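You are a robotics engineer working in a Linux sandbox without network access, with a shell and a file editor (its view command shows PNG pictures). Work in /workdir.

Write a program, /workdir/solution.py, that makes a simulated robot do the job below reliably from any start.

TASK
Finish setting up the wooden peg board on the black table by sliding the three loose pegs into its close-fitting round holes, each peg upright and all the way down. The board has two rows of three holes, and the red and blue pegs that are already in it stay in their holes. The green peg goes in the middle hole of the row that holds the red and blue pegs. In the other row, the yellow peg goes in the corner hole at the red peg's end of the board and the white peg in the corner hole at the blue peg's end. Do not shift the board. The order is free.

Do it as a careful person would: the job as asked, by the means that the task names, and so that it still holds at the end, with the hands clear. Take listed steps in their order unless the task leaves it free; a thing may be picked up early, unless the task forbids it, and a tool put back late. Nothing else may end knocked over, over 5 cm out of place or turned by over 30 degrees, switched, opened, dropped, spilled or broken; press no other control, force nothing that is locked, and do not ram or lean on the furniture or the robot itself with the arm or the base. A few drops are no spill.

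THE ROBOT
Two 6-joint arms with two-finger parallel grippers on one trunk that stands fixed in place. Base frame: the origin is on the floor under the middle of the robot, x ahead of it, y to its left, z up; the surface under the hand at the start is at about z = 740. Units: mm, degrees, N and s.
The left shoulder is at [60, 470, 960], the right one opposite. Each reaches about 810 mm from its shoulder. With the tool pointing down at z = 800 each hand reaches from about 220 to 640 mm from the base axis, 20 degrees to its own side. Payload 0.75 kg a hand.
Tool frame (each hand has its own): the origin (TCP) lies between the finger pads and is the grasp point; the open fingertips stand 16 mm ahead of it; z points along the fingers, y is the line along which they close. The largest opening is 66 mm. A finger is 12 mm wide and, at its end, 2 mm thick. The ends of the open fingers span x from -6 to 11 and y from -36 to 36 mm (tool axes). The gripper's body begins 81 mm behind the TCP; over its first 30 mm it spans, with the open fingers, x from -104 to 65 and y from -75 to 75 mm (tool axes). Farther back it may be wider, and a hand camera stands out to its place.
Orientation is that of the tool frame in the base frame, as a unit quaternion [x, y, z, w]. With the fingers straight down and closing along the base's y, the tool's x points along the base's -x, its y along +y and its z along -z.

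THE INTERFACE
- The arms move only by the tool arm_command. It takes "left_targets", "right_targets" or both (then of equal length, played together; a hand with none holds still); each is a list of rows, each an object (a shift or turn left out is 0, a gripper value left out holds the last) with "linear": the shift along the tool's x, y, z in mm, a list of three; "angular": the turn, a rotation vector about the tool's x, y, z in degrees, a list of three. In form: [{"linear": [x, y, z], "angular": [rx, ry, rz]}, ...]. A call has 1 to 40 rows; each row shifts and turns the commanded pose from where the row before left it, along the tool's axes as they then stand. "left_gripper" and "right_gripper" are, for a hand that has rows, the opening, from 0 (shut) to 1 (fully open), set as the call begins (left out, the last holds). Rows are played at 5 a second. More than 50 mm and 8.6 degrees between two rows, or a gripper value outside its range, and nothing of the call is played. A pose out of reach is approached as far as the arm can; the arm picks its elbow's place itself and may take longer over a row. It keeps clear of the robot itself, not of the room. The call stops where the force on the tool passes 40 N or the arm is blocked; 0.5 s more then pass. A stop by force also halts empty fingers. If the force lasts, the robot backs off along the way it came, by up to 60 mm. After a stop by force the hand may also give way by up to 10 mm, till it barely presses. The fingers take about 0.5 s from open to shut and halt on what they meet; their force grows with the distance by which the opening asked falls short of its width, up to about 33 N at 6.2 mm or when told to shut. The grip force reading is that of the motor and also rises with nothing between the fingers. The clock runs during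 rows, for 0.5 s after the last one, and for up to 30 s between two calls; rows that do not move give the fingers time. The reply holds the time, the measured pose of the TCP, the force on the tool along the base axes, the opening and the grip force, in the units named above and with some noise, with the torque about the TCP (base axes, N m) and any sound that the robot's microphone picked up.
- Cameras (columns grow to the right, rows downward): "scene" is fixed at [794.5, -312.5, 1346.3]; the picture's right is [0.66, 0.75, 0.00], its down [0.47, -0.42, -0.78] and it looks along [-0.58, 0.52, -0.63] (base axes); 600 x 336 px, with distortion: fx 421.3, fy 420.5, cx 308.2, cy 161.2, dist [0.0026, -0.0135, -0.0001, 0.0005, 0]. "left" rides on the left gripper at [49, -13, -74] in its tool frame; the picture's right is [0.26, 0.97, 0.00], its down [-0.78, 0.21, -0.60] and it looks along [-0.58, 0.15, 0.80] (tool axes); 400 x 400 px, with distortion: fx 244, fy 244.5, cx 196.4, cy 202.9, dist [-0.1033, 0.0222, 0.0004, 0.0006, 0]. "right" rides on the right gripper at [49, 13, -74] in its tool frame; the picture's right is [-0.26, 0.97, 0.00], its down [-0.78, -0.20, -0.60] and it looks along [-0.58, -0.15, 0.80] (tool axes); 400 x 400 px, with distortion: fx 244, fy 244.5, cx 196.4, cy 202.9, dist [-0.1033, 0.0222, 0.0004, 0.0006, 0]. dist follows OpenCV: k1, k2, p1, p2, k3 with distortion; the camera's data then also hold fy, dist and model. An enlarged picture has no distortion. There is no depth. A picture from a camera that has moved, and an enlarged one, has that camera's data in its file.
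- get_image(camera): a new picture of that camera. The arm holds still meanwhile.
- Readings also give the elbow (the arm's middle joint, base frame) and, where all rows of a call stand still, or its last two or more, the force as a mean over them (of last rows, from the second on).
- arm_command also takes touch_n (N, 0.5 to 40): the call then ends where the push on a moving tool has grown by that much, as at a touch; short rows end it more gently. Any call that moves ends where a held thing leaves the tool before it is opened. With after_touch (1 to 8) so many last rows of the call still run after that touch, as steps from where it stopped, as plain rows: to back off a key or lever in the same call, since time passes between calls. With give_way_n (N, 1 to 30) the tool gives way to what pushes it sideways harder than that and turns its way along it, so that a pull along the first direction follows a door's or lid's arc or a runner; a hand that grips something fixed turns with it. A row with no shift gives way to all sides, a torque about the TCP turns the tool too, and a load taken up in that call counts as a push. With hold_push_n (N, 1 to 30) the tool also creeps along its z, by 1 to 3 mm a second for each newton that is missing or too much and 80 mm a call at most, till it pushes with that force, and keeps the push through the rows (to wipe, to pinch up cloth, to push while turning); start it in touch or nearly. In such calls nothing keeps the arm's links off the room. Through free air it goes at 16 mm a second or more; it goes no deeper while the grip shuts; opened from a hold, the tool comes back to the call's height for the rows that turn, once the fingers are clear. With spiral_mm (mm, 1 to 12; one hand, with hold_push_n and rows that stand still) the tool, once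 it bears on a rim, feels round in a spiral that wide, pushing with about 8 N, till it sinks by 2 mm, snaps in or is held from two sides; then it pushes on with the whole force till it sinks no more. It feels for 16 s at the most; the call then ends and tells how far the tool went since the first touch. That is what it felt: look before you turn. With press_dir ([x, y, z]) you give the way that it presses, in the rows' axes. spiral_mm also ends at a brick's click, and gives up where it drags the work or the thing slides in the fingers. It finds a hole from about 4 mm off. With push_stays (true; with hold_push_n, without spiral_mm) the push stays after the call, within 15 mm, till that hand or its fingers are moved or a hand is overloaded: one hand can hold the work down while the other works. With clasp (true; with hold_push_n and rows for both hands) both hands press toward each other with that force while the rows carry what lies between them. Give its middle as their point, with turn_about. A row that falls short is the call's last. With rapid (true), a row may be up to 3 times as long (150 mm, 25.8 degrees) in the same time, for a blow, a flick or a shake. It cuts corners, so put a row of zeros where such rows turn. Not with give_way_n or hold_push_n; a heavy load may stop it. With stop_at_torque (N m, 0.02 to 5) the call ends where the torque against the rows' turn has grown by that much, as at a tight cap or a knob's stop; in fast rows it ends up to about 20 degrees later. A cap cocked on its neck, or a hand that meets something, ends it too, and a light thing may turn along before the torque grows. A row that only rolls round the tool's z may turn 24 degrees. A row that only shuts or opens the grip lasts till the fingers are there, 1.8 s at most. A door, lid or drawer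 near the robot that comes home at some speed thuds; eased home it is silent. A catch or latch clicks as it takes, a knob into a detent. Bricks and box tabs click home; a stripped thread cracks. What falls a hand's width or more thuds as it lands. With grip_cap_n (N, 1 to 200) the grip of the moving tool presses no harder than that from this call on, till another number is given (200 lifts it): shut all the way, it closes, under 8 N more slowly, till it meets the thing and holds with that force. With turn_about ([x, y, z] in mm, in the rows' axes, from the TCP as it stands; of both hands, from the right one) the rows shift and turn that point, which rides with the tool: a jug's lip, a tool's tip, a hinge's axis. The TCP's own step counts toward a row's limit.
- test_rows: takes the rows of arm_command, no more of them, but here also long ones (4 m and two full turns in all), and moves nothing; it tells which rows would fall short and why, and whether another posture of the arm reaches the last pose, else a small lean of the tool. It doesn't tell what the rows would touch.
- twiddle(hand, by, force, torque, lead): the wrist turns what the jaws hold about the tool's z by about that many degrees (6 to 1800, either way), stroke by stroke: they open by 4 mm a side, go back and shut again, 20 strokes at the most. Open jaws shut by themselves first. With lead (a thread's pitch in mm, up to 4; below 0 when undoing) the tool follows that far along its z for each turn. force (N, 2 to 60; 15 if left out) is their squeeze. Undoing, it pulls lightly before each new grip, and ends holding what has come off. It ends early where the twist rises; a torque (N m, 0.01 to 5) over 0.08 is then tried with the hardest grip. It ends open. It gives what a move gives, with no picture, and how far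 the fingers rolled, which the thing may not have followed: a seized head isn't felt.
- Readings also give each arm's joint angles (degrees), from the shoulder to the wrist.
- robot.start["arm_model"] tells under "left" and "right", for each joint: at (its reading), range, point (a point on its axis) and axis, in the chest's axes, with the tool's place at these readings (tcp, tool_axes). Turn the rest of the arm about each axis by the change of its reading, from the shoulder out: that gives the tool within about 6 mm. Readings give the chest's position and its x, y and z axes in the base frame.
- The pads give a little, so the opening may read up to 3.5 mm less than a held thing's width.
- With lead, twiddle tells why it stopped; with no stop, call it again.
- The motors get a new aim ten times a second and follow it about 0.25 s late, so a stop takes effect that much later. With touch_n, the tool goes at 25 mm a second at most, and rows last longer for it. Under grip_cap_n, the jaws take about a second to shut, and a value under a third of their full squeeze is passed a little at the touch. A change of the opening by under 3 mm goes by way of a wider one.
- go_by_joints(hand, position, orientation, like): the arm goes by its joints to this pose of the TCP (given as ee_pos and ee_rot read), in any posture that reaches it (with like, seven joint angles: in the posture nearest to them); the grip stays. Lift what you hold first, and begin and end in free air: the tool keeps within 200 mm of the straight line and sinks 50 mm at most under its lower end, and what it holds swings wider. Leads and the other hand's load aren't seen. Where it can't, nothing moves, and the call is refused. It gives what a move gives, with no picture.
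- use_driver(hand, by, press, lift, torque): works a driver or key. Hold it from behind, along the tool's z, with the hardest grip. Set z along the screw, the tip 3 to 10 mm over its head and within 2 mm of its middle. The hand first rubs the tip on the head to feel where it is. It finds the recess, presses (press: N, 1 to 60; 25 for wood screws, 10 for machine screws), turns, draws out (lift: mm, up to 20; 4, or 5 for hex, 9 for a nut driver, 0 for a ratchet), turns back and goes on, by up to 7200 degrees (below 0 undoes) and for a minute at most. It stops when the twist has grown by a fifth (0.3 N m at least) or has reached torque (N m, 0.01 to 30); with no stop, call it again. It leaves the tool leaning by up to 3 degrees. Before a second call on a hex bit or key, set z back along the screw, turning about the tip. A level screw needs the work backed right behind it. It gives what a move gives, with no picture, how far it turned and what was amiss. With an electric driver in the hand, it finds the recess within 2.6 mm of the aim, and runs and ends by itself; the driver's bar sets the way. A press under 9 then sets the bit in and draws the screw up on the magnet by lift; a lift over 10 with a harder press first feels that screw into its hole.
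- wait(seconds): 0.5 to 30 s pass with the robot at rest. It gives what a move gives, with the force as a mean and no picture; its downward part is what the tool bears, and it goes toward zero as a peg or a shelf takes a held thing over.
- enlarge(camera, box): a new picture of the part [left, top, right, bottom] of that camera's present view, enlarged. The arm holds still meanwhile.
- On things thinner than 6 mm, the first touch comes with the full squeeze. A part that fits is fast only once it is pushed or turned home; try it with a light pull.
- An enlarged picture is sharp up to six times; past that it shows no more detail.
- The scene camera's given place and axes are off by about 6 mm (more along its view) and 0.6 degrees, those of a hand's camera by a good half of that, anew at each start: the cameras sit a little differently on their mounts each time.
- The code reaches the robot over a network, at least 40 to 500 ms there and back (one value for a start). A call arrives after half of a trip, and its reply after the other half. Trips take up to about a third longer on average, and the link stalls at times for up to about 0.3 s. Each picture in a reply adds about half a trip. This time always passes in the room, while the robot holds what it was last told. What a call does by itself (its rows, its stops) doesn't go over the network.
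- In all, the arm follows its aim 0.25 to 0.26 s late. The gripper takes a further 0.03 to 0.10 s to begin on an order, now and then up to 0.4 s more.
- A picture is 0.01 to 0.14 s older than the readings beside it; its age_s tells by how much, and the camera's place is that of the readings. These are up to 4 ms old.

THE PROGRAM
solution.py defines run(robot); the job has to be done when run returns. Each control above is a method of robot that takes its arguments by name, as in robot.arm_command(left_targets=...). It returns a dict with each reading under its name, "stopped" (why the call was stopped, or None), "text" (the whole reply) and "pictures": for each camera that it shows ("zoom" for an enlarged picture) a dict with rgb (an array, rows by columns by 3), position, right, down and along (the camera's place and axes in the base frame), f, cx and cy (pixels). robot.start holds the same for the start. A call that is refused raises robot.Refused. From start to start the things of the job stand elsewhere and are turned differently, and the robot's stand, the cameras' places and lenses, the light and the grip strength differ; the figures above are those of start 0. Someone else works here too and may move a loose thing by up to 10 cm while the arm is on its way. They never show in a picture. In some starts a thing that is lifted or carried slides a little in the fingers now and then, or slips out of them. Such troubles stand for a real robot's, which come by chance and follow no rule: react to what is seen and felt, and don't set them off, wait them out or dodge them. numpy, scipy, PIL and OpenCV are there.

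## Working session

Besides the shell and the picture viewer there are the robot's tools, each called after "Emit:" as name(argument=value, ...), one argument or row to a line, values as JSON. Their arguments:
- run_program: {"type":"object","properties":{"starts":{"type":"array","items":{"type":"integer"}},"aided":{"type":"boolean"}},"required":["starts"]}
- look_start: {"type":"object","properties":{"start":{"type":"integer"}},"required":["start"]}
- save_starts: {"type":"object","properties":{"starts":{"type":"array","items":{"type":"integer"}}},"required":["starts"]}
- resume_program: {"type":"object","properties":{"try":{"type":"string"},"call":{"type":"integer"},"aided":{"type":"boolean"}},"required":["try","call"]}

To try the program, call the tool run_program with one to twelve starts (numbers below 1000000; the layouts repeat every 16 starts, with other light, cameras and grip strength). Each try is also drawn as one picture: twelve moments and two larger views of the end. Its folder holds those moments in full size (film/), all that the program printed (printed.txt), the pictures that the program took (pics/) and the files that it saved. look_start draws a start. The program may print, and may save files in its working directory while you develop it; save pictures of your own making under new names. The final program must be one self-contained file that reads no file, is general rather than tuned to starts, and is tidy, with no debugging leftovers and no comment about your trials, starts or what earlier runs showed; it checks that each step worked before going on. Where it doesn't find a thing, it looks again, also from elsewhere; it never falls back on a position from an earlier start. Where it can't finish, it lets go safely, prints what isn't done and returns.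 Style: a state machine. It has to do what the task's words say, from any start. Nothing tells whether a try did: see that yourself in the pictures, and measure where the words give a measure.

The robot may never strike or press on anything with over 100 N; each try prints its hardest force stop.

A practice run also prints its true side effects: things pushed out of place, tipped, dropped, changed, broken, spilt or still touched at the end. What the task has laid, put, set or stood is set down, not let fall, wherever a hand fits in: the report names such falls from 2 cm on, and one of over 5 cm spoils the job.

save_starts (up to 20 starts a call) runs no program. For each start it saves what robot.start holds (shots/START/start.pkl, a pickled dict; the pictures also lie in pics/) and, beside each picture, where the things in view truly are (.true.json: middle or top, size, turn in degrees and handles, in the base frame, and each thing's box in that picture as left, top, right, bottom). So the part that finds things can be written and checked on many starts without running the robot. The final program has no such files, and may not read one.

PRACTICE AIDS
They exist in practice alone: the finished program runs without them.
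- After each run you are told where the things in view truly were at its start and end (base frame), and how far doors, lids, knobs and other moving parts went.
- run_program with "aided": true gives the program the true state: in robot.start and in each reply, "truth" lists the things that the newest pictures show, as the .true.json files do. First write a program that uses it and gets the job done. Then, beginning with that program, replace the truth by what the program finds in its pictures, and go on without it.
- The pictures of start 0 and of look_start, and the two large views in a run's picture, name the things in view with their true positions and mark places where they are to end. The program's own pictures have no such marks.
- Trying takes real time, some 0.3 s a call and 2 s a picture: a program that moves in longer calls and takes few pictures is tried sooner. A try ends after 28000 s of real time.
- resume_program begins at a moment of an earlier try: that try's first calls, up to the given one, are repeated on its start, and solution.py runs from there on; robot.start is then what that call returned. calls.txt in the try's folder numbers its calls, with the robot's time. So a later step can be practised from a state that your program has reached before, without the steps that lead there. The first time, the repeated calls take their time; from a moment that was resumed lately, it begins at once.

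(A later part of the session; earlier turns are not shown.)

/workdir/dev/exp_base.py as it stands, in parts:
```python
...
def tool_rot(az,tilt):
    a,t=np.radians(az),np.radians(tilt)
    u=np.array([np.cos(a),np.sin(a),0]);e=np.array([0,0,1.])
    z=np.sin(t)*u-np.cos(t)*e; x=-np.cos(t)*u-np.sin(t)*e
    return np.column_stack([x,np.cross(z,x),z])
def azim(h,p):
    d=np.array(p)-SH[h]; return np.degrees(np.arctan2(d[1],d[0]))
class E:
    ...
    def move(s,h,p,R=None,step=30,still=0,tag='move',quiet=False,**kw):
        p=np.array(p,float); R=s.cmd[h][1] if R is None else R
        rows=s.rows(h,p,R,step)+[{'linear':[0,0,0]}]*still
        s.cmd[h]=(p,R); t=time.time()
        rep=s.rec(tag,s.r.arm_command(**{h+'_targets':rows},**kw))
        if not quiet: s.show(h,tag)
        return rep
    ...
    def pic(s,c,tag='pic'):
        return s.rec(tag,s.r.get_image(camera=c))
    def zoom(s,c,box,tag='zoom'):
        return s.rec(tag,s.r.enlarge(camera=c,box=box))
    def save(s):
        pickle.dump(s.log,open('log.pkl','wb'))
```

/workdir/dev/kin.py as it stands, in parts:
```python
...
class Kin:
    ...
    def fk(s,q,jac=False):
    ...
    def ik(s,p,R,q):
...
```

View /workdir/dev/b.png

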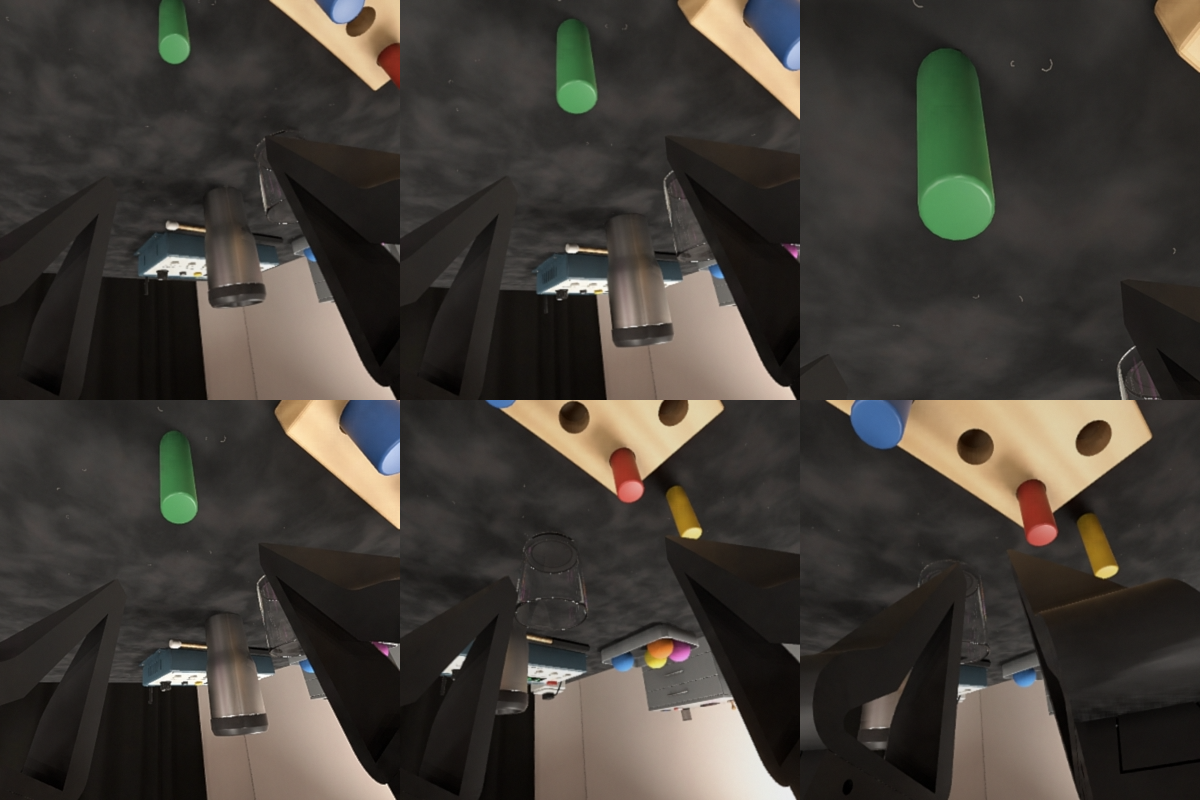

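```bash
cd /workdir; python3 - <<'EOF'
import pickle,sys,numpy as np
sys.path.insert(0,'dev')
from kin import *
np.set_printoptions(suppress=True,linewidth=200,precision=2,formatter={'float':lambda x:f'{x:6.2f}'})
st=pickle.load(open('shots/0/start.pkl','rb'));k=Kin(st,'right')
L=pickle.load(open('runs/002_start0/log.pkl','rb'))
for tag,r,cmd in L:
    if 'right_ee_pos' not in r: continue
    q=np.array(r['right_joint angles'])[J]
    p,R=k.fk(q)
    qc=k.ik(*cmd['right'],q)
    print(tag,'q',q,'q-qc',q-qc,'fk',p-r['right_ee_pos'])
EOF
```

```text
move q [ 53.60  25.20  62.80   0.00  92.70  53.50] q-qc [ -0.05   0.04  -0.05  -0.07  -0.04  -0.09] fk [  0.64  -0.38   0.24]
move q [ 41.40  38.60  65.60   0.20  51.10  -0.20] q-qc [  0.03  -0.42   0.23   0.21   0.45  -0.16] fk [  0.28  -0.53  -0.71]
move q [ 41.30  42.80  68.60   0.30  43.00  -0.40] q-qc [ -0.07  -0.53  -0.88   0.31   0.77  -0.36] fk [  0.24   0.20   0.71]
move q [ 41.30  40.60  66.30   0.40  50.20  -0.50] q-qc [ -0.07   1.58   0.93   0.41  -0.45  -0.46] fk [  0.04   0.03  -0.14]
move q [ 53.30  49.30  45.60   0.10  60.10  -0.10] q-qc [  0.01   0.11  -0.94   0.11   0.79  -0.06] fk [ -0.03   0.02   0.15]
move q [ 53.30  51.60  49.90   0.00  53.20  -0.10] q-qc [  0.01  -0.09  -1.54   0.01   1.29  -0.06] fk [ -0.29   0.12  -0.29]
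step0 q [ 53.30  51.60  50.00   0.00  53.20  -0.10] q-qc [  0.09  -0.26  -1.11  -0.04   1.13   0.04] fk [ -0.24  -0.22  -0.25]
step0 q [ 53.30  51.80  50.00   0.00  53.20  -0.10] q-qc [  0.17  -0.23  -0.78  -0.08   0.97   0.14] fk [ -0.05  -0.01   0.38]
step0 q [ 53.20  51.90  50.00   0.00  53.20  -0.20] q-qc [  0.15  -0.31  -0.45  -0.12   0.81   0.14] fk [ -0.25   0.17   0.44]
step0 q [ 53.10  52.20  49.60   0.00  53.30  -0.30] q-qc [  0.13  -0.18  -0.51  -0.17   0.75   0.14] fk [  0.45  -0.45   0.22]
step0 q [ 53.00  52.50  49.10   0.10  53.60  -0.40] q-qc [  0.11  -0.06  -0.67  -0.11   0.88   0.14] fk [  0.10  -0.58  -0.63]
step0 q [ 52.90  52.80  48.60   0.20  53.70  -0.60] q-qc [  0.09   0.06  -0.82  -0.05   0.82   0.04] fk [ -0.17   0.28   0.00]
step0 q [ 52.90  52.80  48.60   0.20  53.70  -0.60] q-qc [  0.01   0.24  -1.17  -0.01   0.98  -0.06] fk [ -0.27   0.28   0.00]
step0 q [ 52.90  52.80  48.90   0.20  53.60  -0.60] q-qc [ -0.07   0.42  -1.21   0.03   1.05  -0.16] fk [ -0.04   0.43   0.77]
step0 q [ 52.90  52.80  49.10   0.20  53.50  -0.60] q-qc [ -0.15   0.59  -1.35   0.08   1.11  -0.26] fk [  0.04   0.60   0.80]
step0 q [ 52.90  52.90  49.50   0.20  53.30  -0.50] q-qc [ -0.23   0.87  -1.28   0.12   1.07  -0.26] fk [  0.17  -0.11  -0.47]
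step0 q [ 53.00  52.90  49.50   0.10  53.30  -0.40] q-qc [ -0.21   1.04  -1.61   0.06   1.23  -0.26] fk [  0.29  -0.09  -0.47]
step0 q [ 53.10  52.90  50.00   0.10  53.00  -0.40] q-qc [ -0.19   1.21  -1.44   0.11   1.09  -0.36] fk [ -0.24   0.12  -0.41]
step0 q [ 53.10  52.90  50.30   0.10  53.00  -0.30] q-qc [ -0.27   1.38  -1.47   0.15   1.25  -0.36] fk [ -0.03  -0.53  -0.77]
step0 q [ 53.20  52.90  50.70   0.00  52.80  -0.20] q-qc [ -0.25   1.54  -1.39   0.09   1.20  -0.36] fk [  0.62  -0.92  -0.69]
step0 q [ 53.30  52.80  51.40   0.00  52.50  -0.10] q-qc [ -0.24   1.61  -1.01   0.14   1.06  -0.36] fk [ -0.05  -0.30   0.23]
step0 q [ 53.40  52.80  51.50  -0.10  52.40   0.10] q-qc [ -0.22   1.77  -1.22   0.08   1.11  -0.27] fk [  0.49  -0.70   0.02]
step0 q [ 53.60  52.80  51.90  -0.10  52.30   0.20] q-qc [ -0.10   1.93  -1.14   0.13   1.16  -0.27] fk [ -0.20  -0.05  -0.32]
step0 q [ 53.70  52.80  52.20  -0.20  52.10   0.40] q-qc [ -0.08   2.09  -1.15   0.07   1.11  -0.17] fk [  0.29  -0.13  -0.07]
step0 q [ 53.70  52.70  52.30  -0.20  52.00   0.40] q-qc [ -0.00   1.83  -0.74   0.03   0.86  -0.07] fk [  0.44  -0.06   0.45]
step0 q [ 53.70  52.70  52.30  -0.20  52.00   0.40] q-qc [  0.08   1.67  -0.42  -0.02   0.71   0.03] fk [  0.44  -0.16   0.05]
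step0 q [ 53.60  52.70  52.20  -0.20  52.00   0.30] q-qc [  0.06   1.51  -0.21  -0.06   0.56   0.04] fk [ -0.19   0.14  -0.11]
step0 q [ 53.60  52.70  52.20  -0.20  52.00   0.30] q-qc [  0.15   1.34   0.11  -0.11   0.40   0.14] fk [ -0.39   0.04  -0.61]
step0 q [ 53.50  52.60  51.80  -0.10  52.20   0.10] q-qc [  0.13   1.08   0.03  -0.05   0.45   0.04] fk [ -0.28   0.05   0.31]
step0 q [ 53.30  52.60  51.50  -0.10  52.30   0.00] q-qc [  0.01   0.91   0.06  -0.09   0.39   0.04] fk [  0.44  -0.47   0.21]
step1 q [ 53.30  52.60  51.00  -0.10  52.50  -0.10] q-qc [ -0.05   0.68  -0.00  -0.06   0.38  -0.13] fk [ -0.01  -0.20  -0.22]
step1 q [ 53.30  52.60  50.90  -0.10  52.50  -0.10] q-qc [ -0.11   0.45   0.34  -0.03   0.17  -0.21] fk [  0.05  -0.05   0.03]
step1 q [ 53.30  52.60  49.80   0.00  53.00   0.00] q-qc [ -0.17   0.22  -0.31   0.10   0.45  -0.18] fk [  0.54  -0.22  -0.10]
step1 q [ 53.40  52.60  49.40   0.00  53.40   0.00] q-qc [ -0.13  -0.02  -0.25   0.13   0.63  -0.26] fk [ -0.01   0.01   0.05]
step1 q [ 53.50  52.60  49.10  -0.10  53.60   0.10] q-qc [ -0.09  -0.26  -0.09   0.07   0.60  -0.23] fk [  0.29  -0.06   0.33]
step1 q [ 53.50  52.60  48.70  -0.10  53.80   0.10] q-qc [ -0.15  -0.50  -0.02   0.10   0.58  -0.30] fk [  0.21  -0.12   0.17]
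step1 q [ 53.50  52.70  48.60  -0.10  53.80   0.10] q-qc [ -0.09  -0.16  -0.59   0.07   0.80  -0.23] fk [  0.35  -0.03  -0.31]
step1 q [ 53.50  52.70  48.60  -0.10  53.80   0.10] q-qc [ -0.03   0.08  -1.05   0.03   1.03  -0.16] fk [  0.25  -0.13  -0.31]
step1 q [ 53.50  52.70  49.30  -0.10  53.40   0.10] q-qc [  0.03   0.32  -0.81   0.00   0.85  -0.08] fk [  0.54   0.01   0.77]
step1 q [ 53.50  52.70  49.60  -0.10  53.20   0.10] q-qc [  0.09   0.55  -0.96  -0.03   0.87  -0.01] fk [  0.46  -0.01   0.39]
step1 q [ 53.40  52.70  50.00  -0.10  53.00   0.00] q-qc [  0.05   0.78  -1.00  -0.06   0.88  -0.03] fk [  0.32   0.24   0.45]
step1 q [ 53.40  52.70  50.80  -0.10  52.60   0.00] q-qc [  0.11   1.01  -0.64  -0.09   0.69   0.04] fk [ -0.21   0.26   0.10]
step1 q [ 53.30  52.70  50.90  -0.10  52.60  -0.10] q-qc [  0.07   1.23  -0.98  -0.13   0.90   0.02] fk [  0.14  -0.27  -0.15]
step1 q [ 53.30  52.70  50.90   0.00  52.60  -0.10] q-qc [  0.13   1.46  -1.41  -0.06   1.11   0.09] fk [ -0.19   0.40   0.35]
step1 q [ 53.20  52.70  51.50   0.00  52.30  -0.20] q-qc [  0.09   1.68  -1.23  -0.09   1.01   0.07] fk [  0.19   0.05   0.39]
step1 q [ 53.20  52.70  51.60   0.00  52.20  -0.20] q-qc [  0.15   1.89  -1.55  -0.13   1.12   0.14] fk [ -0.18   0.35  -0.02]
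step1 q [ 53.10  52.70  52.20   0.00  52.00  -0.30] q-qc [  0.11   2.11  -1.37  -0.16   1.12   0.12] fk [  0.17  -0.48  -0.41]
step1 q [ 53.00  52.70  52.80   0.10  51.60  -0.40] q-qc [  0.08   2.32  -1.18  -0.09   0.92   0.10] fk [  0.07   0.13  -0.22]
step1 q [ 53.00  52.60  52.90   0.10  51.60  -0.40] q-qc [  0.01   2.01  -0.67  -0.06   0.72   0.02] fk [ -0.07   0.05   0.16]
step1 q [ 53.00  52.60  52.90   0.10  51.60  -0.40] q-qc [ -0.05   1.79  -0.25  -0.03   0.52  -0.06] fk [ -0.17   0.05  -0.24]
step1 q [ 53.00  52.50  52.70   0.10  51.80  -0.40] q-qc [ -0.11   1.48  -0.03   0.01   0.51  -0.13] fk [  0.03   0.15   0.29]
step1 q [ 53.00  52.50  52.40   0.10  51.90  -0.40] q-qc [ -0.17   1.26   0.09   0.04   0.41  -0.21] fk [  0.06   0.19   0.48]
step1 q [ 53.10  52.50  51.90   0.10  52.10  -0.40] q-qc [ -0.13   1.03   0.02   0.07   0.40  -0.28] fk [ -0.06   0.06   0.03]
step1 q [ 53.20  52.50  51.40   0.10  52.30  -0.30] q-qc [ -0.09   0.81  -0.04   0.11   0.39  -0.26] fk [ -0.31   0.11  -0.21]
step2 q [ 53.20  52.50  51.10   0.10  52.50  -0.20] q-qc [ -0.09   0.87  -0.27   0.11   0.46  -0.16] fk [ -0.19   0.07  -0.45]
step2 q [ 53.20  52.50  51.00   0.10  52.60  -0.20] q-qc [ -0.09   0.94  -0.30   0.11   0.42  -0.16] fk [  0.08   0.16  -0.14]
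step2 q [ 53.20  52.50  51.00   0.10  52.70  -0.20] q-qc [ -0.09   1.00  -0.23   0.11   0.39  -0.16] fk [ -0.01  -0.09  -0.48]
step2 q [ 53.20  52.40  50.90   0.10  52.90  -0.20] q-qc [ -0.09   0.97  -0.26   0.11   0.45  -0.16] fk [  0.19   0.01   0.92]
step2 q [ 53.20  52.40  50.90   0.10  53.00  -0.20] q-qc [ -0.09   1.03  -0.18   0.11   0.41  -0.16] fk [  0.10  -0.14   0.58]
step2 q [ 53.20  52.40  50.90   0.10  53.10  -0.20] q-qc [ -0.09   1.09  -0.11   0.11   0.38  -0.16] fk [  0.11  -0.20   0.24]
step2 q [ 53.20  52.40  50.80   0.10  53.20  -0.20] q-qc [ -0.09   1.03  -0.28   0.11   0.61  -0.16] fk [  0.08  -0.00   0.35]
step2 q [ 53.20  52.40  50.80   0.10  53.20  -0.20] q-qc [ -0.09   0.97  -0.36   0.11   0.75  -0.16] fk [ -0.02  -0.00   0.25]
step2 q [ 53.20  52.40  50.90   0.10  53.10  -0.20] q-qc [ -0.09   0.90  -0.33   0.11   0.79  -0.16] fk [ -0.09  -0.20  -0.36]
step2 q [ 53.20  52.40  50.90   0.10  53.00  -0.20] q-qc [ -0.09   0.84  -0.40   0.11   0.82  -0.16] fk [ -0.10  -0.24  -0.42]
step2 q [ 53.20  52.40  50.90   0.10  52.90  -0.20] q-qc [ -0.09   0.77  -0.47   0.11   0.86  -0.16] fk [ -0.21  -0.19  -0.48]
step2 q [ 53.20  52.40  50.90   0.10  52.80  -0.20] q-qc [ -0.09   0.71  -0.54   0.11   0.89  -0.16] fk [ -0.02   0.07  -0.44]
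step2 q [ 53.20  52.40  50.90   0.00  52.80  -0.20] q-qc [ -0.09   0.64  -0.61   0.01   1.03  -0.16] fk [  0.00  -0.30  -0.54]
step2 q [ 53.20  52.40  50.90   0.00  52.70  -0.20] q-qc [ -0.09   0.57  -0.68   0.01   1.06  -0.16] fk [  0.10  -0.24  -0.60]
step2 q [ 53.20  52.40  50.90   0.00  52.70  -0.20] q-qc [ -0.09   0.51  -0.74   0.01   1.19  -0.16] fk [  0.20  -0.54  -0.80]
step2 q [ 53.20  52.40  50.80   0.00  52.40  -0.20] q-qc [ -0.09   0.44  -0.91   0.01   1.03  -0.16] fk [  0.43  -0.33  -0.12]
step2 q [ 53.20  52.40  50.90   0.00  52.30  -0.20] q-qc [ -0.09   0.37  -0.87   0.01   1.06  -0.16] fk [  0.26  -0.62  -0.53]
step2 q [ 53.20  52.40  51.30   0.00  51.90  -0.20] q-qc [ -0.09   0.30  -0.54   0.01   0.79  -0.16] fk [  0.46  -0.02   0.14]
step2 q [ 53.20  52.40  51.40   0.00  51.90  -0.20] q-qc [ -0.09   0.37  -0.37   0.01   0.66  -0.16] fk [  0.30  -0.27  -0.31]
step2 q [ 53.20  52.40  51.40   0.00  52.00  -0.20] q-qc [ -0.09   0.44  -0.31   0.01   0.63  -0.16] fk [  0.41  -0.32  -0.26]
step2 q [ 53.20  52.40  51.30   0.00  52.00  -0.20] q-qc [ -0.09   0.51  -0.34   0.01   0.49  -0.16] fk [  0.67  -0.07   0.19]
step2 q [ 53.20  52.40  51.30   0.00  52.10  -0.20] q-qc [ -0.09   0.57  -0.28   0.01   0.46  -0.16] fk [  0.68  -0.32  -0.05]
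step2 q [ 53.20  52.40  51.30   0.00  52.30  -0.20] q-qc [ -0.09   0.64  -0.21   0.01   0.53  -0.16] fk [  0.70  -0.43  -0.23]
step2 q [ 53.20  52.40  51.30   0.00  52.40  -0.20] q-qc [ -0.09   0.71  -0.14   0.01   0.49  -0.16] fk [  0.41  -0.79  -0.68]
wait q [ 53.30  52.40  51.20   0.00  52.40  -0.20] q-qc [  0.01   0.71  -0.24   0.01   0.49  -0.16] fk [ -0.33  -0.06  -0.73]
```

```bash
cd /workdir; cat > dev/exp2.py <<'EOF'
def run(robot):
    e=E(robot)
    tr={}
    for t in robot.start['truth']:
        print(t)
    e.move('left',[250,330,1000],tool_rot(-30,0))
    h='right'
    g=np.array([400,2,850.]); R=tool_rot(azim(h,g),15)
    e.move(h,g+[0,0,100],R,still=2); e.pic(h,'a')
    e.move(h,g+[0,0,0],R,still=2); e.pic(h,'b')
    e.zoom(h,[100,0,300,200],'bz'); e.zoom(h,[140,20,220,100],'bzz')
    # slow zigzags, a picture at each end
    p=g.copy(); u=np.array([np.cos(np.radians(azim(h,g))),np.sin(np.radians(azim(h,g))),0]); v=np.cross([0,0,1],u)
    for name,d in [('v',v*2),('u',u*2),('z',np.array([0,0,8.]))]:
        for sgn in [1,1,1,1,-1,-1,-1,-1,-1,-1,1,1]:
            p=p+sgn*d
            e.move(h,p,tag=name,still=1); e.pic(h,name+'pic')
    e.save()
EOF
cat dev/exp_base.py dev/exp2.py > solution.py
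```

```text
(no output)
```

Emit:
run_program(
  starts=[0],
  aided=true,
)

```text
start 0: the program ran to its end; ended at 67 s after 79 calls; force stops 0; side effects: none; picture: runs/003_start0/film.png
truly, at the start (base frame, mm): wooden peg middle [518.0, -67.0, 770.0], turned -159.0 degrees; back middle hole top [448.0, 50.0, 746.0], turned -90.0 degrees; wooden peg middle [444.0, 180.0, 770.0], turned -90.0 degrees; front left hole top [400.0, 98.0, 746.0], turned -90.0 degrees; wooden peg middle [416.0, -88.0, 770.0], turned 5.0 degrees; front right hole top [400.0, 2.0, 746.0], turned -90.0 degrees; wooden peg middle [448.0, 2.0, 776.0], turned -90.0 degrees; peg board middle [424.0, 50.0, 753.0], turned -90.0 degrees; wooden peg middle [448.0, 98.0, 776.0], turned -90.0 degrees; tumbler middle [595.0, 130.0, 786.0], turned -90.0 degrees
truly, at the end (base frame, mm): wooden peg middle [518.0, -67.0, 770.0], turned -159.0 degrees; back middle hole top [448.0, 50.0, 746.0], turned -90.0 degrees; wooden peg middle [444.0, 180.0, 770.0], turned -90.0 degrees; front left hole top [400.0, 98.0, 746.0], turned -90.0 degrees; wooden peg middle [416.0, -88.0, 770.0], turned 5.0 degrees; front right hole top [400.0, 2.0, 746.0], turned -90.0 degrees; wooden peg middle [448.0, 2.0, 776.0], turned -90.0 degrees; peg board middle [424.0, 50.0, 753.0], turned -90.0 degrees; wooden peg middle [448.0, 98.0, 776.0], turned -90.0 degrees; tumbler middle [595.0, 130.0, 786.0], turned -90.0 degrees; travel mug middle [730.0, 130.0, 816.0], turned -60.0 degrees; lid middle [730.0, 130.0, 900.0], turned -60.0 degrees
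.992e+02 -1.000e-01  8.396e+02] err [ -0.8  -2.1 -10.4] rot [-1.06  0.64  0.17] F [12.5, 16.8, -1.7] w 65.9 0.1 None []
u right t 42.3 cmd [3.988e+02 4.000e-01 8.500e+02] meas [397.9  -1.1 837. ] err [ -0.9  -1.5 -13. ] rot [-1.17  0.84  0.19] F [13.1, 18.7, -2.4] w 65.9 0.0 None []
u right t 43.9 cmd [397.7  -1.2 850. ] meas [396.3  -3.2 834.5] err [ -1.4  -2.  -15.5] rot [-1.37  0.99  0.19] F [14.7, 20.1, -4.3] w 65.9 0.1 None []
u right t 45.5 cmd [3.988e+02 4.000e-01 8.500e+02] meas [396.2  -3.2 834.8] err [ -2.6  -3.6 -15.2] rot [-1.37  0.99  0.19] F [-1.1, -2.2, -6.3] w 65.9 0.1 None []
u right t 47.1 cmd [400.   2. 850.] meas [397.6  -1.5 837.6] err [ -2.4  -3.5 -12.4] rot [-0.96  0.69  0.19] F [-5.5, -7.9, -5.3] w 65.9 0.0 None []
z right t 48.7 cmd [400.   2. 858.] meas [397.1  -1.9 840.6] err [ -2.9  -3.9 -17.4] rot [-1.37  0.99  0.19] F [1.5, 1.9, -6.6] w 65.9 0.0 None []
z right t 50.3 cmd [400.   2. 866.] meas [396.6  -2.8 844.3] err [ -3.4  -4.8 -21.7] rot [-1.63  1.25  0.14] F [0.0, 0.8, -8.8] w 65.9 0.0 None []
z right t 51.9 cmd [400.   2. 874.] meas [396.7  -2.2 853.7] err [ -3.3  -4.2 -20.3] rot [-1.63  1.25  0.14] F [-2.0, -1.1, -8.6] w 65.9 0.0 None []
z right t 53.5 cmd [400.   2. 882.] meas [397.7  -1.2 860.3] err [ -2.3  -3.2 -21.7] rot [-1.58  1.15  0.14] F [-0.1, -1.0, -7.9] w 65.9 0.1 None []
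z right t 55.1 cmd [400.   2. 874.] meas [3.986e+02 3.000e-01 8.605e+02] err [ -1.4  -1.7 -13.5] rot [-1.17  0.84  0.19] F [13.3, 18.9, -1.0] w 65.9 0.1 None []
z right t 56.7 cmd [400.   2. 866.] meas [399.9   1.6 859.5] err [-0.1 -0.4 -6.5] rot [-0.55  0.37  0.24] F [9.3, 13.2, 0.1] w 65.9 0.1 None []
z right t 58.3 cmd [400.   2. 858.] meas [400.2   1.9 857.4] err [ 0.2 -0.1 -0.6] rot [-0.17  0.18  0.14] F [8.5, 9.8, 2.9] w 65.9 0.1 None []
z right t 59.9 cmd [400.   2. 850.] meas [400.4   2.3 854.4] err [0.4 0.3 4.4] rot [ 0.13 -0.17  0.13] F [5.9, 7.8, 4.2] w 65.9 0.1 None []
z right t 61.5 cmd [400.   2. 842.] meas [401.1   3.2 851.8] err [1.1 1.2 9.8] rot [ 0.55 -0.49  0.18] F [1.7, 4.8, 5.3] w 65.9 0.0 None []
z right t 63.0 cmd [400.   2. 834.] meas [401.1   3.4 842.4] err [1.1 1.4 8.4] rot [ 0.55 -0.49  0.18] F [1.1, 3.7, 5.0] w 65.9 0.1 None []
z right t 64.7 cmd [400.   2. 842.] meas [400.    1.8 841.5] err [ 0.  -0.2 -0.5] rot [-0.02 -0.12  0.12] F [-9.2, -11.8, -1.5] w 65.9 0.1 None []
z right t 66.2 cmd [400.   2. 850.] meas [398.4  -0.  841.2] err [-1.6 -2.  -8.8] rot [-0.6   0.49  0.19] F [0.6, 0.7, -4.6] w 65.9 0.0 None []
```

```bash
cd /workdir; ls runs/003_start0/pics | head -20 | tr '\n' ' '; python3 -c "
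import cv2,numpy as np,glob
fs=sorted(glob.glob('runs/003_start0/pics/*.png'))[3:7]
ims=[cv2.resize(cv2.imread(f),None,fx=1.5,fy=1.5,interpolation=cv2.INTER_CUBIC) for f in fs]
cv2.imwrite('dev/b.png',np.vstack([np.hstack(ims[:2]),np.hstack(ims[2:])]))"
```

```text
000_left.json 000_left.png 000_right.json 000_right.png 000_scene.json 000_scene.png 004_right.json 004_right.png 006_right.json 006_right.png 007_zoom.json 007_zoom.png 008_zoom.json 008_zoom.png 010_right.json 010_right.png 013_right.json 013_right.png 015_right.json 015_right.png 
```

View /workdir/dev/b.png

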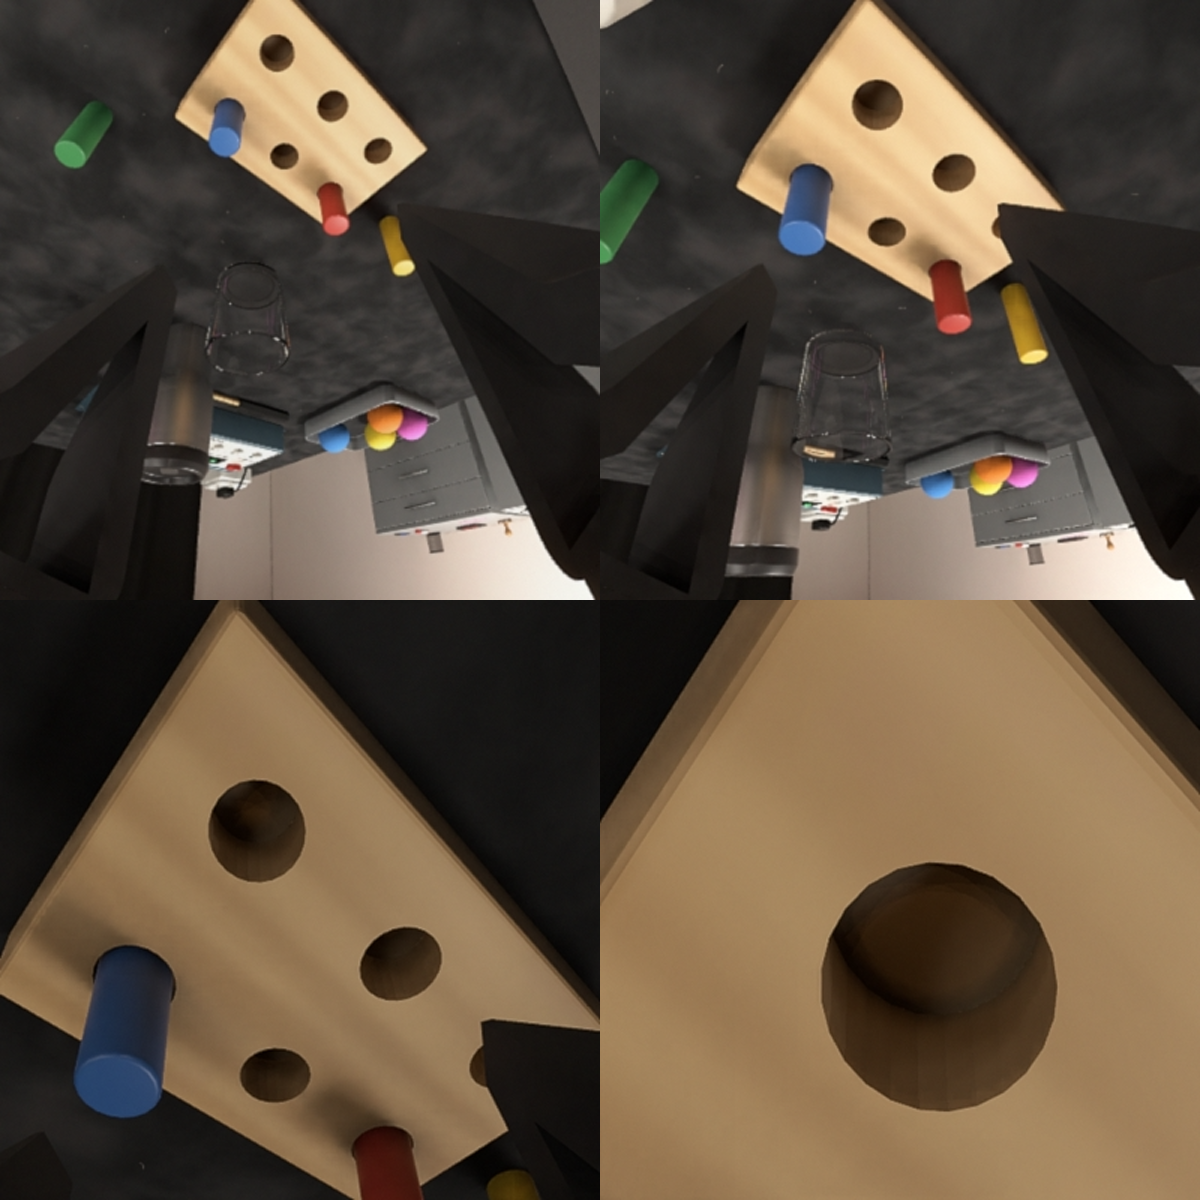

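```bash
cd /workdir; cat > dev/vis0.py <<'EOF'
import numpy as np, cv2
from scipy.spatial.transform import Rotation as Rot
PEG_R,PEG_L=9.5,60.
HOLE_R=10.5
HOLES=np.array([[x,y,0.] for x in (24,-24) for y in (48,0,-48)])
def pose(R,p):
    T=np.eye(4);T[:3,:3]=R;T[:3,3]=p;return T
def apply(T,P): return P@T[:3,:3].T+T[:3,3]
inv=np.linalg.inv
def twist(v): return pose(Rot.from_rotvec(v[3:],degrees=True).as_matrix(),v[:3])
def untwist(T): return np.r_[T[:3,3],Rot.from_matrix(T[:3,:3]).as_rotvec(degrees=True)]
class View:
    def __init__(s,pic):
        s.rgb=pic['rgb'];s.img=cv2.GaussianBlur(s.rgb.astype(np.float32),(0,0),0.7)
        s.T=pose(Rot.from_matrix(np.column_stack([pic['right'],pic['down'],pic['along']])).as_matrix(),pic['position'])
        s.f=np.array([pic['f'],pic.get('fy',pic['f'])]);s.c=np.array([pic['cx'],pic['cy']])
        s.k=np.array(pic.get('dist',np.zeros(5)),float); s.h,s.w=s.rgb.shape[:2]
    def project(s,P):
        z=np.maximum(P[...,2],1e-3);x=P[...,0]/z;y=P[...,1]/z;r=x*x+y*y;k1,k2,p1,p2,k3=s.k
        rr=np.minimum(r,2.5);g=1+rr*(k1+rr*(k2+rr*k3))
        return np.stack([x*g+2*p1*x*y+p2*(r+2*x*x),y*g+p1*(r+2*y*y)+2*p2*x*y],-1)*s.f+s.c
    def inside(s,uv,m=2): return (uv[...,0]>m)&(uv[...,0]<s.w-1-m)&(uv[...,1]>m)&(uv[...,1]<s.h-1-m)
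    def sample(s,img,uv): return cv2.remap(img,uv[...,0].astype(np.float32),uv[...,1].astype(np.float32),cv2.INTER_LINEAR,borderMode=cv2.BORDER_REPLICATE)
def ring(r,n,z=0):
    a=np.linspace(0,2*np.pi,n,endpoint=False);return np.c_[r*np.cos(a),r*np.sin(a),np.full(n,float(z))]
def rim_edges(v,T,holes,reach,R=HOLE_R):
    u=ring(1,48);P=np.vstack([HOLES[i]+R*u for i in holes]);tan=np.tile(np.cross([0,0,1],u),(len(holes),1))
    uv=v.project(apply(T,P));t=v.project(apply(T,P+0.1*tan))-uv;t/=np.linalg.norm(t,axis=1)[:,None]
    n=np.c_[-t[:,1],t[:,0]]
    ss=np.arange(-reach,reach+.01,.5);pr=v.sample(v.img,uv[:,None]+ss[:,None]*n[:,None])[...,:2].mean(-1)
    g=pr[:,2:]-pr[:,:-2];k=np.clip(g.argmax(1),1,g.shape[1]-2);i=np.arange(len(P))
    a,b,c=g[i,k-1],g[i,k],g[i,k+1];d=ss[k+1]+.25*np.clip((a-c)/np.minimum(a-2*b+c,-1e-6),-2,2)
    ok=v.inside(uv)&(b>8)
    return P[ok],n[ok],(uv+d[:,None]*n)[ok]
def solve(v,T,P,n,q,scale):
    for _ in range(4):
        res=lambda x:((v.project(apply(T@twist(x),P))-q)*n).sum(1)
        r=res(np.zeros(6));Jc=np.stack([(res(np.eye(6)[j]*1e-3)-r)/1e-3 for j in range(6)],1)
        w=1/(1+(r/scale)**2)**2
        H=Jc.T@(Jc*w[:,None])+1e-2*np.eye(6);T=T@twist(-np.linalg.solve(H,Jc.T@(w*r)))
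    return T,r
EOF
cat > dev/an2.py <<'EOF'
import pickle,sys,numpy as np
sys.path.insert(0,'dev')
from vis0 import *
from kin import *
np.set_printoptions(suppress=True,linewidth=200,precision=2,formatter={'float':lambda x:f'{x:6.2f}'})
L=pickle.load(open('runs/003_start0/log.pkl','rb'))
st=pickle.load(open('shots/0/start.pkl','rb'));k=Kin(st,'right')
B=pose(np.eye(3),[424,50,766.]);corr=None
for tag,r,cmd in L:
    if 'right_ee_pos' in r: last=r;q=np.array(r['right_joint angles'])[J];qc=k.ik(*cmd['right'],q)
    for c,pic in r.get('pictures',{}).items():
        v=View(pic)
        if corr is None:
            px=np.array([[190,104],[252,100],[222,70],[184,35.]]);ok,rv,tv=cv2.solvePnP(HOLES[[1,3,4,5]],px,np.array([[v.f[0],0,v.c[0]],[0,v.f[1],v.c[1]],[0,0,1]]),v.k,Rot.from_matrix((inv(v.T)@B)[:3,:3]).as_rotvec(),(inv(v.T)@B)[:3,3].copy(),True)
            T=pose(Rot.from_rotvec(rv.ravel()).as_matrix(),tv.ravel())
        else: T=inv(v.T@corr)@B
        for reach in [10,8,5,3,2]:
            P,n,qq=rim_edges(v,T,[1,3,4,5],reach*v.f[0]/244);T,res=solve(v,T,P,n,qq,reach/3*v.f[0]/244)
        C=B@inv(T)
        if tag!='bzz':corr=inv(v.T)@C
        tool=pose(Rot.from_quat(last['right_ee_rot']).as_matrix(),last['right_ee_pos'])
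        tt=C@inv(v.T)@tool
        good=np.abs(res)<1.5
        az=np.radians(54.2);A=np.array([[np.cos(az),np.sin(az),0],[-np.sin(az),np.cos(az),0],[0,0,1]])
        print(tag,'read',A@(tool[:3,3]-[400,2,850]),'true-read',A@(tt[:3,3]-tool[:3,3]),'rot',A@Rot.from_matrix(tt[:3,:3]@tool[:3,:3].T).as_rotvec(degrees=True),f'n{good.sum()} mean {res[good].mean():.2f} sd {res[good].std():.2f}','q-qc',q-qc)
EOF
python3 dev/an2.py
```

```text
a read [ -0.75   0.69 102.50] true-read [  1.27   2.93   3.14] rot [ -1.38   0.47   2.18] n192 mean 0.28 sd 0.20 q-qc [  0.05  -0.12  -0.31  -0.10   0.58   0.04]
b read [  4.00  -0.93  10.10] true-read [  1.04   3.74   2.55] rot [ -1.46   0.71   2.34] n162 mean 0.24 sd 0.25 q-qc [ -0.15  -0.39  -1.18   0.00   0.83  -0.16]
bz read [  4.00  -0.93  10.10] true-read [  0.97   3.10   1.39] rot [ -1.25   0.45   2.46] n160 mean 0.29 sd 0.24 q-qc [ -0.15  -0.39  -1.18   0.00   0.83  -0.16]
bzz read [  4.00  -0.93  10.10] true-read [  0.16   2.73   1.48] rot [ -1.04  -0.02   2.46] n48 mean -0.00 sd 0.33 q-qc [ -0.15  -0.39  -1.18   0.00   0.83  -0.16]
vpic read [  2.87  -0.39   7.40] true-read [  1.09   3.06   2.55] rot [ -1.09   0.78   2.29] n163 mean 0.27 sd 0.26 q-qc [ -0.27  -0.30  -0.78   0.07   0.53  -0.41]
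vpic read [  1.81   2.79   5.10] true-read [  0.84   3.41   2.03] rot [ -1.25   0.48   2.32] n168 mean 0.27 sd 0.22 q-qc [ -0.19  -0.30  -0.47   0.04   0.33  -0.35]
vpic read [  1.51   3.55   4.80] true-read [  0.68   3.29   1.96] rot [ -1.23   0.32   2.41] n169 mean 0.27 sd 0.22 q-qc [ -0.30  -0.30  -0.36   0.11   0.22  -0.40]
vpic read [  1.56   6.55   4.60] true-read [  0.89   3.50   2.38] rot [ -1.35   0.46   2.37] n173 mean 0.26 sd 0.22 q-qc [ -0.22  -0.31  -0.35   0.07   0.22  -0.25]
vpic read [  0.50   6.65   3.20] true-read [  0.91   3.57   2.12] rot [ -1.28   0.50   2.36] n173 mean 0.27 sd 0.21 q-qc [ -0.00  -0.20  -0.16   0.01   0.22   0.00]
vpic read [  0.47   4.65   3.00] true-read [  0.54   3.44   1.87] rot [ -1.22   0.36   2.39] n171 mean 0.25 sd 0.24 q-qc [  0.01  -0.20  -0.17  -0.06   0.23   0.05]
vpic read [  0.47   2.93   2.70] true-read [  0.57   3.66   2.13] rot [ -1.42   0.47   2.34] n169 mean 0.27 sd 0.23 q-qc [  0.13  -0.20  -0.18  -0.13   0.23  -0.01]
vpic read [  0.26   1.18   2.70] true-read [  0.70   3.46   2.24] rot [ -1.35   0.64   2.34] n166 mean 0.26 sd 0.23 q-qc [  0.15  -0.19  -0.18  -0.10   0.23   0.04]
vpic read [  0.61  -1.53   2.80] true-read [  0.87   3.12   2.46] rot [ -1.13   0.73   2.36] n162 mean 0.24 sd 0.26 q-qc [  0.06  -0.20  -0.18  -0.06   0.23  -0.01]
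vpic read [  0.63  -2.75   2.80] true-read [  0.73   3.19   2.23] rot [ -1.20   0.49   2.37] n161 mean 0.24 sd 0.34 q-qc [  0.18  -0.20  -0.17  -0.13   0.23   0.13]
vpic read [  0.55  -2.81   2.50] true-read [  0.82   3.14   2.47] rot [ -1.20   0.64   2.43] n161 mean 0.22 sd 0.30 q-qc [ -0.14  -0.20  -0.18  -0.06   0.23  -0.11]
vpic read [  0.44  -2.15   2.00] true-read [  0.58   3.26   2.64] rot [ -1.27   0.60   2.38] n161 mean 0.24 sd 0.27 q-qc [ -0.25  -0.09  -0.18   0.00   0.23  -0.36]
upic read [  0.45  -1.65   2.00] true-read [  0.96   3.51   2.72] rot [ -1.27   0.65   2.36] n163 mean 0.26 sd 0.30 q-qc [ -0.15  -0.53   0.63   0.00  -0.15  -0.36]
upic read [  3.74  -1.25   4.80] true-read [  0.97   3.14   2.56] rot [ -1.19   0.68   2.30] n161 mean 0.26 sd 0.27 q-qc [ -0.15  -0.67   0.25   0.00  -0.03  -0.26]
upic read [  5.70  -1.07   4.20] true-read [  1.00   3.33   2.32] rot [ -1.31   0.73   2.29] n161 mean 0.25 sd 0.26 q-qc [ -0.15  -0.61   0.39   0.00  -0.12  -0.26]
upic read [  7.44  -0.92   4.40] true-read [  1.34   3.16   2.49] rot [ -1.15   0.84   2.30] n161 mean 0.25 sd 0.29 q-qc [ -0.15  -0.66   0.43   0.00  -0.12  -0.26]
upic read [  7.30  -0.90   4.00] true-read [  1.24   3.20   2.55] rot [ -1.11   0.82   2.33] n161 mean 0.26 sd 0.28 q-qc [ -0.15  -0.21  -0.41   0.00   0.28  -0.26]
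upic read [  3.94  -0.85  -1.50] true-read [  0.95   3.17   2.30] rot [ -1.13   0.60   2.37] n162 mean 0.24 sd 0.28 q-qc [ -0.15   0.23  -0.25   0.00   0.27  -0.26]
upic read [  2.89  -0.75  -3.20] true-read [  0.85   2.87   2.09] rot [ -0.97   0.40   2.38] n162 mean 0.25 sd 0.26 q-qc [ -0.05   0.67  -0.77   0.00   0.55  -0.26]
upic read [ -2.17  -0.58 -10.40] true-read [  0.65   3.11   2.12] rot [ -1.00   0.47   2.40] n167 mean 0.25 sd 0.22 q-qc [ -0.05   1.11  -0.28   0.00   0.33  -0.26]
upic read [ -3.74  -0.11 -13.00] true-read [  0.49   3.03   2.07] rot [ -1.07   0.55   2.37] n169 mean 0.28 sd 0.24 q-qc [ -0.05   1.53  -0.48   0.00   0.40  -0.16]
upic read [ -6.38  -0.04 -15.50] true-read [  0.38   3.01   1.81] rot [ -1.09   0.42   2.42] n170 mean 0.26 sd 0.22 q-qc [ -0.05   1.86  -0.57   0.01   0.37  -0.16]
upic read [ -6.44   0.04 -15.20] true-read [  0.41   3.20   1.87] rot [ -1.20   0.41   2.39] n170 mean 0.27 sd 0.23 q-qc [ -0.05   1.33   0.32   0.00   0.00  -0.16]
upic read [ -4.24  -0.10 -12.40] true-read [  0.56   2.99   1.73] rot [ -1.10   0.38   2.40] n169 mean 0.26 sd 0.23 q-qc [ -0.05   0.91   0.72   0.00  -0.37  -0.16]
zpic read [ -4.86   0.07  -9.40] true-read [  0.61   3.03   1.86] rot [ -1.04   0.52   2.39] n169 mean 0.28 sd 0.22 q-qc [ -0.05   1.39   0.65   0.00  -0.28  -0.16]
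zpic read [ -5.88  -0.05  -5.70] true-read [  0.77   2.61   2.03] rot [ -1.01   0.53   2.38] n169 mean 0.27 sd 0.22 q-qc [ -0.05   1.64   0.83   0.00  -0.41  -0.16]
zpic read [ -5.34   0.22   3.70] true-read [  0.80   2.95   2.13] rot [ -1.10   0.54   2.34] n167 mean 0.26 sd 0.21 q-qc [ -0.05   1.55   0.77   0.00  -0.37  -0.16]
zpic read [ -3.94  -0.01  10.30] true-read [  1.00   3.22   2.12] rot [ -1.20   0.58   2.25] n167 mean 0.23 sd 0.23 q-qc [ -0.05   1.94   0.36   0.00  -0.25  -0.16]
zpic read [ -2.20   0.14  10.50] true-read [  0.91   3.12   2.13] rot [ -1.24   0.45   2.33] n167 mean 0.25 sd 0.22 q-qc [ -0.05   1.35  -0.03   0.00   0.13  -0.16]
zpic read [ -0.38  -0.15   9.50] true-read [  0.92   3.30   2.38] rot [ -1.32   0.65   2.29] n164 mean 0.25 sd 0.26 q-qc [ -0.05   0.84  -0.37   0.00   0.19  -0.16]
zpic read [  0.04  -0.22   7.40] true-read [  0.82   3.56   2.33] rot [ -1.38   0.56   2.27] n165 mean 0.24 sd 0.26 q-qc [ -0.05   0.29  -0.35   0.00   0.42  -0.16]
zpic read [  0.48  -0.15   4.40] true-read [  0.98   3.31   2.31] rot [ -1.27   0.68   2.28] n164 mean 0.25 sd 0.26 q-qc [ -0.05  -0.29  -0.18   0.00   0.33  -0.16]
zpic read [  1.62  -0.19   1.80] true-read [  0.83   3.53   2.58] rot [ -1.46   0.63   2.29] n164 mean 0.26 sd 0.26 q-qc [ -0.05  -0.80  -0.36   0.01   0.42  -0.16]
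zpic read [  1.78  -0.07  -7.60] true-read [  0.46   3.07   1.76] rot [ -1.02   0.41   2.45] n164 mean 0.26 sd 0.25 q-qc [ -0.05  -0.64  -0.38   0.01   0.38  -0.16]
zpic read [ -0.16  -0.12  -8.50] true-read [  0.76   3.60   2.19] rot [ -1.30   0.58   2.39] n165 mean 0.26 sd 0.23 q-qc [ -0.05  -0.00   0.04   0.01  -0.08  -0.16]
zpic read [ -2.56   0.13  -8.80] true-read [  0.64   3.22   2.18] rot [ -1.14   0.50   2.41] n167 mean 0.24 sd 0.21 q-qc [ -0.05   0.61   0.52   0.00  -0.37  -0.16]
```

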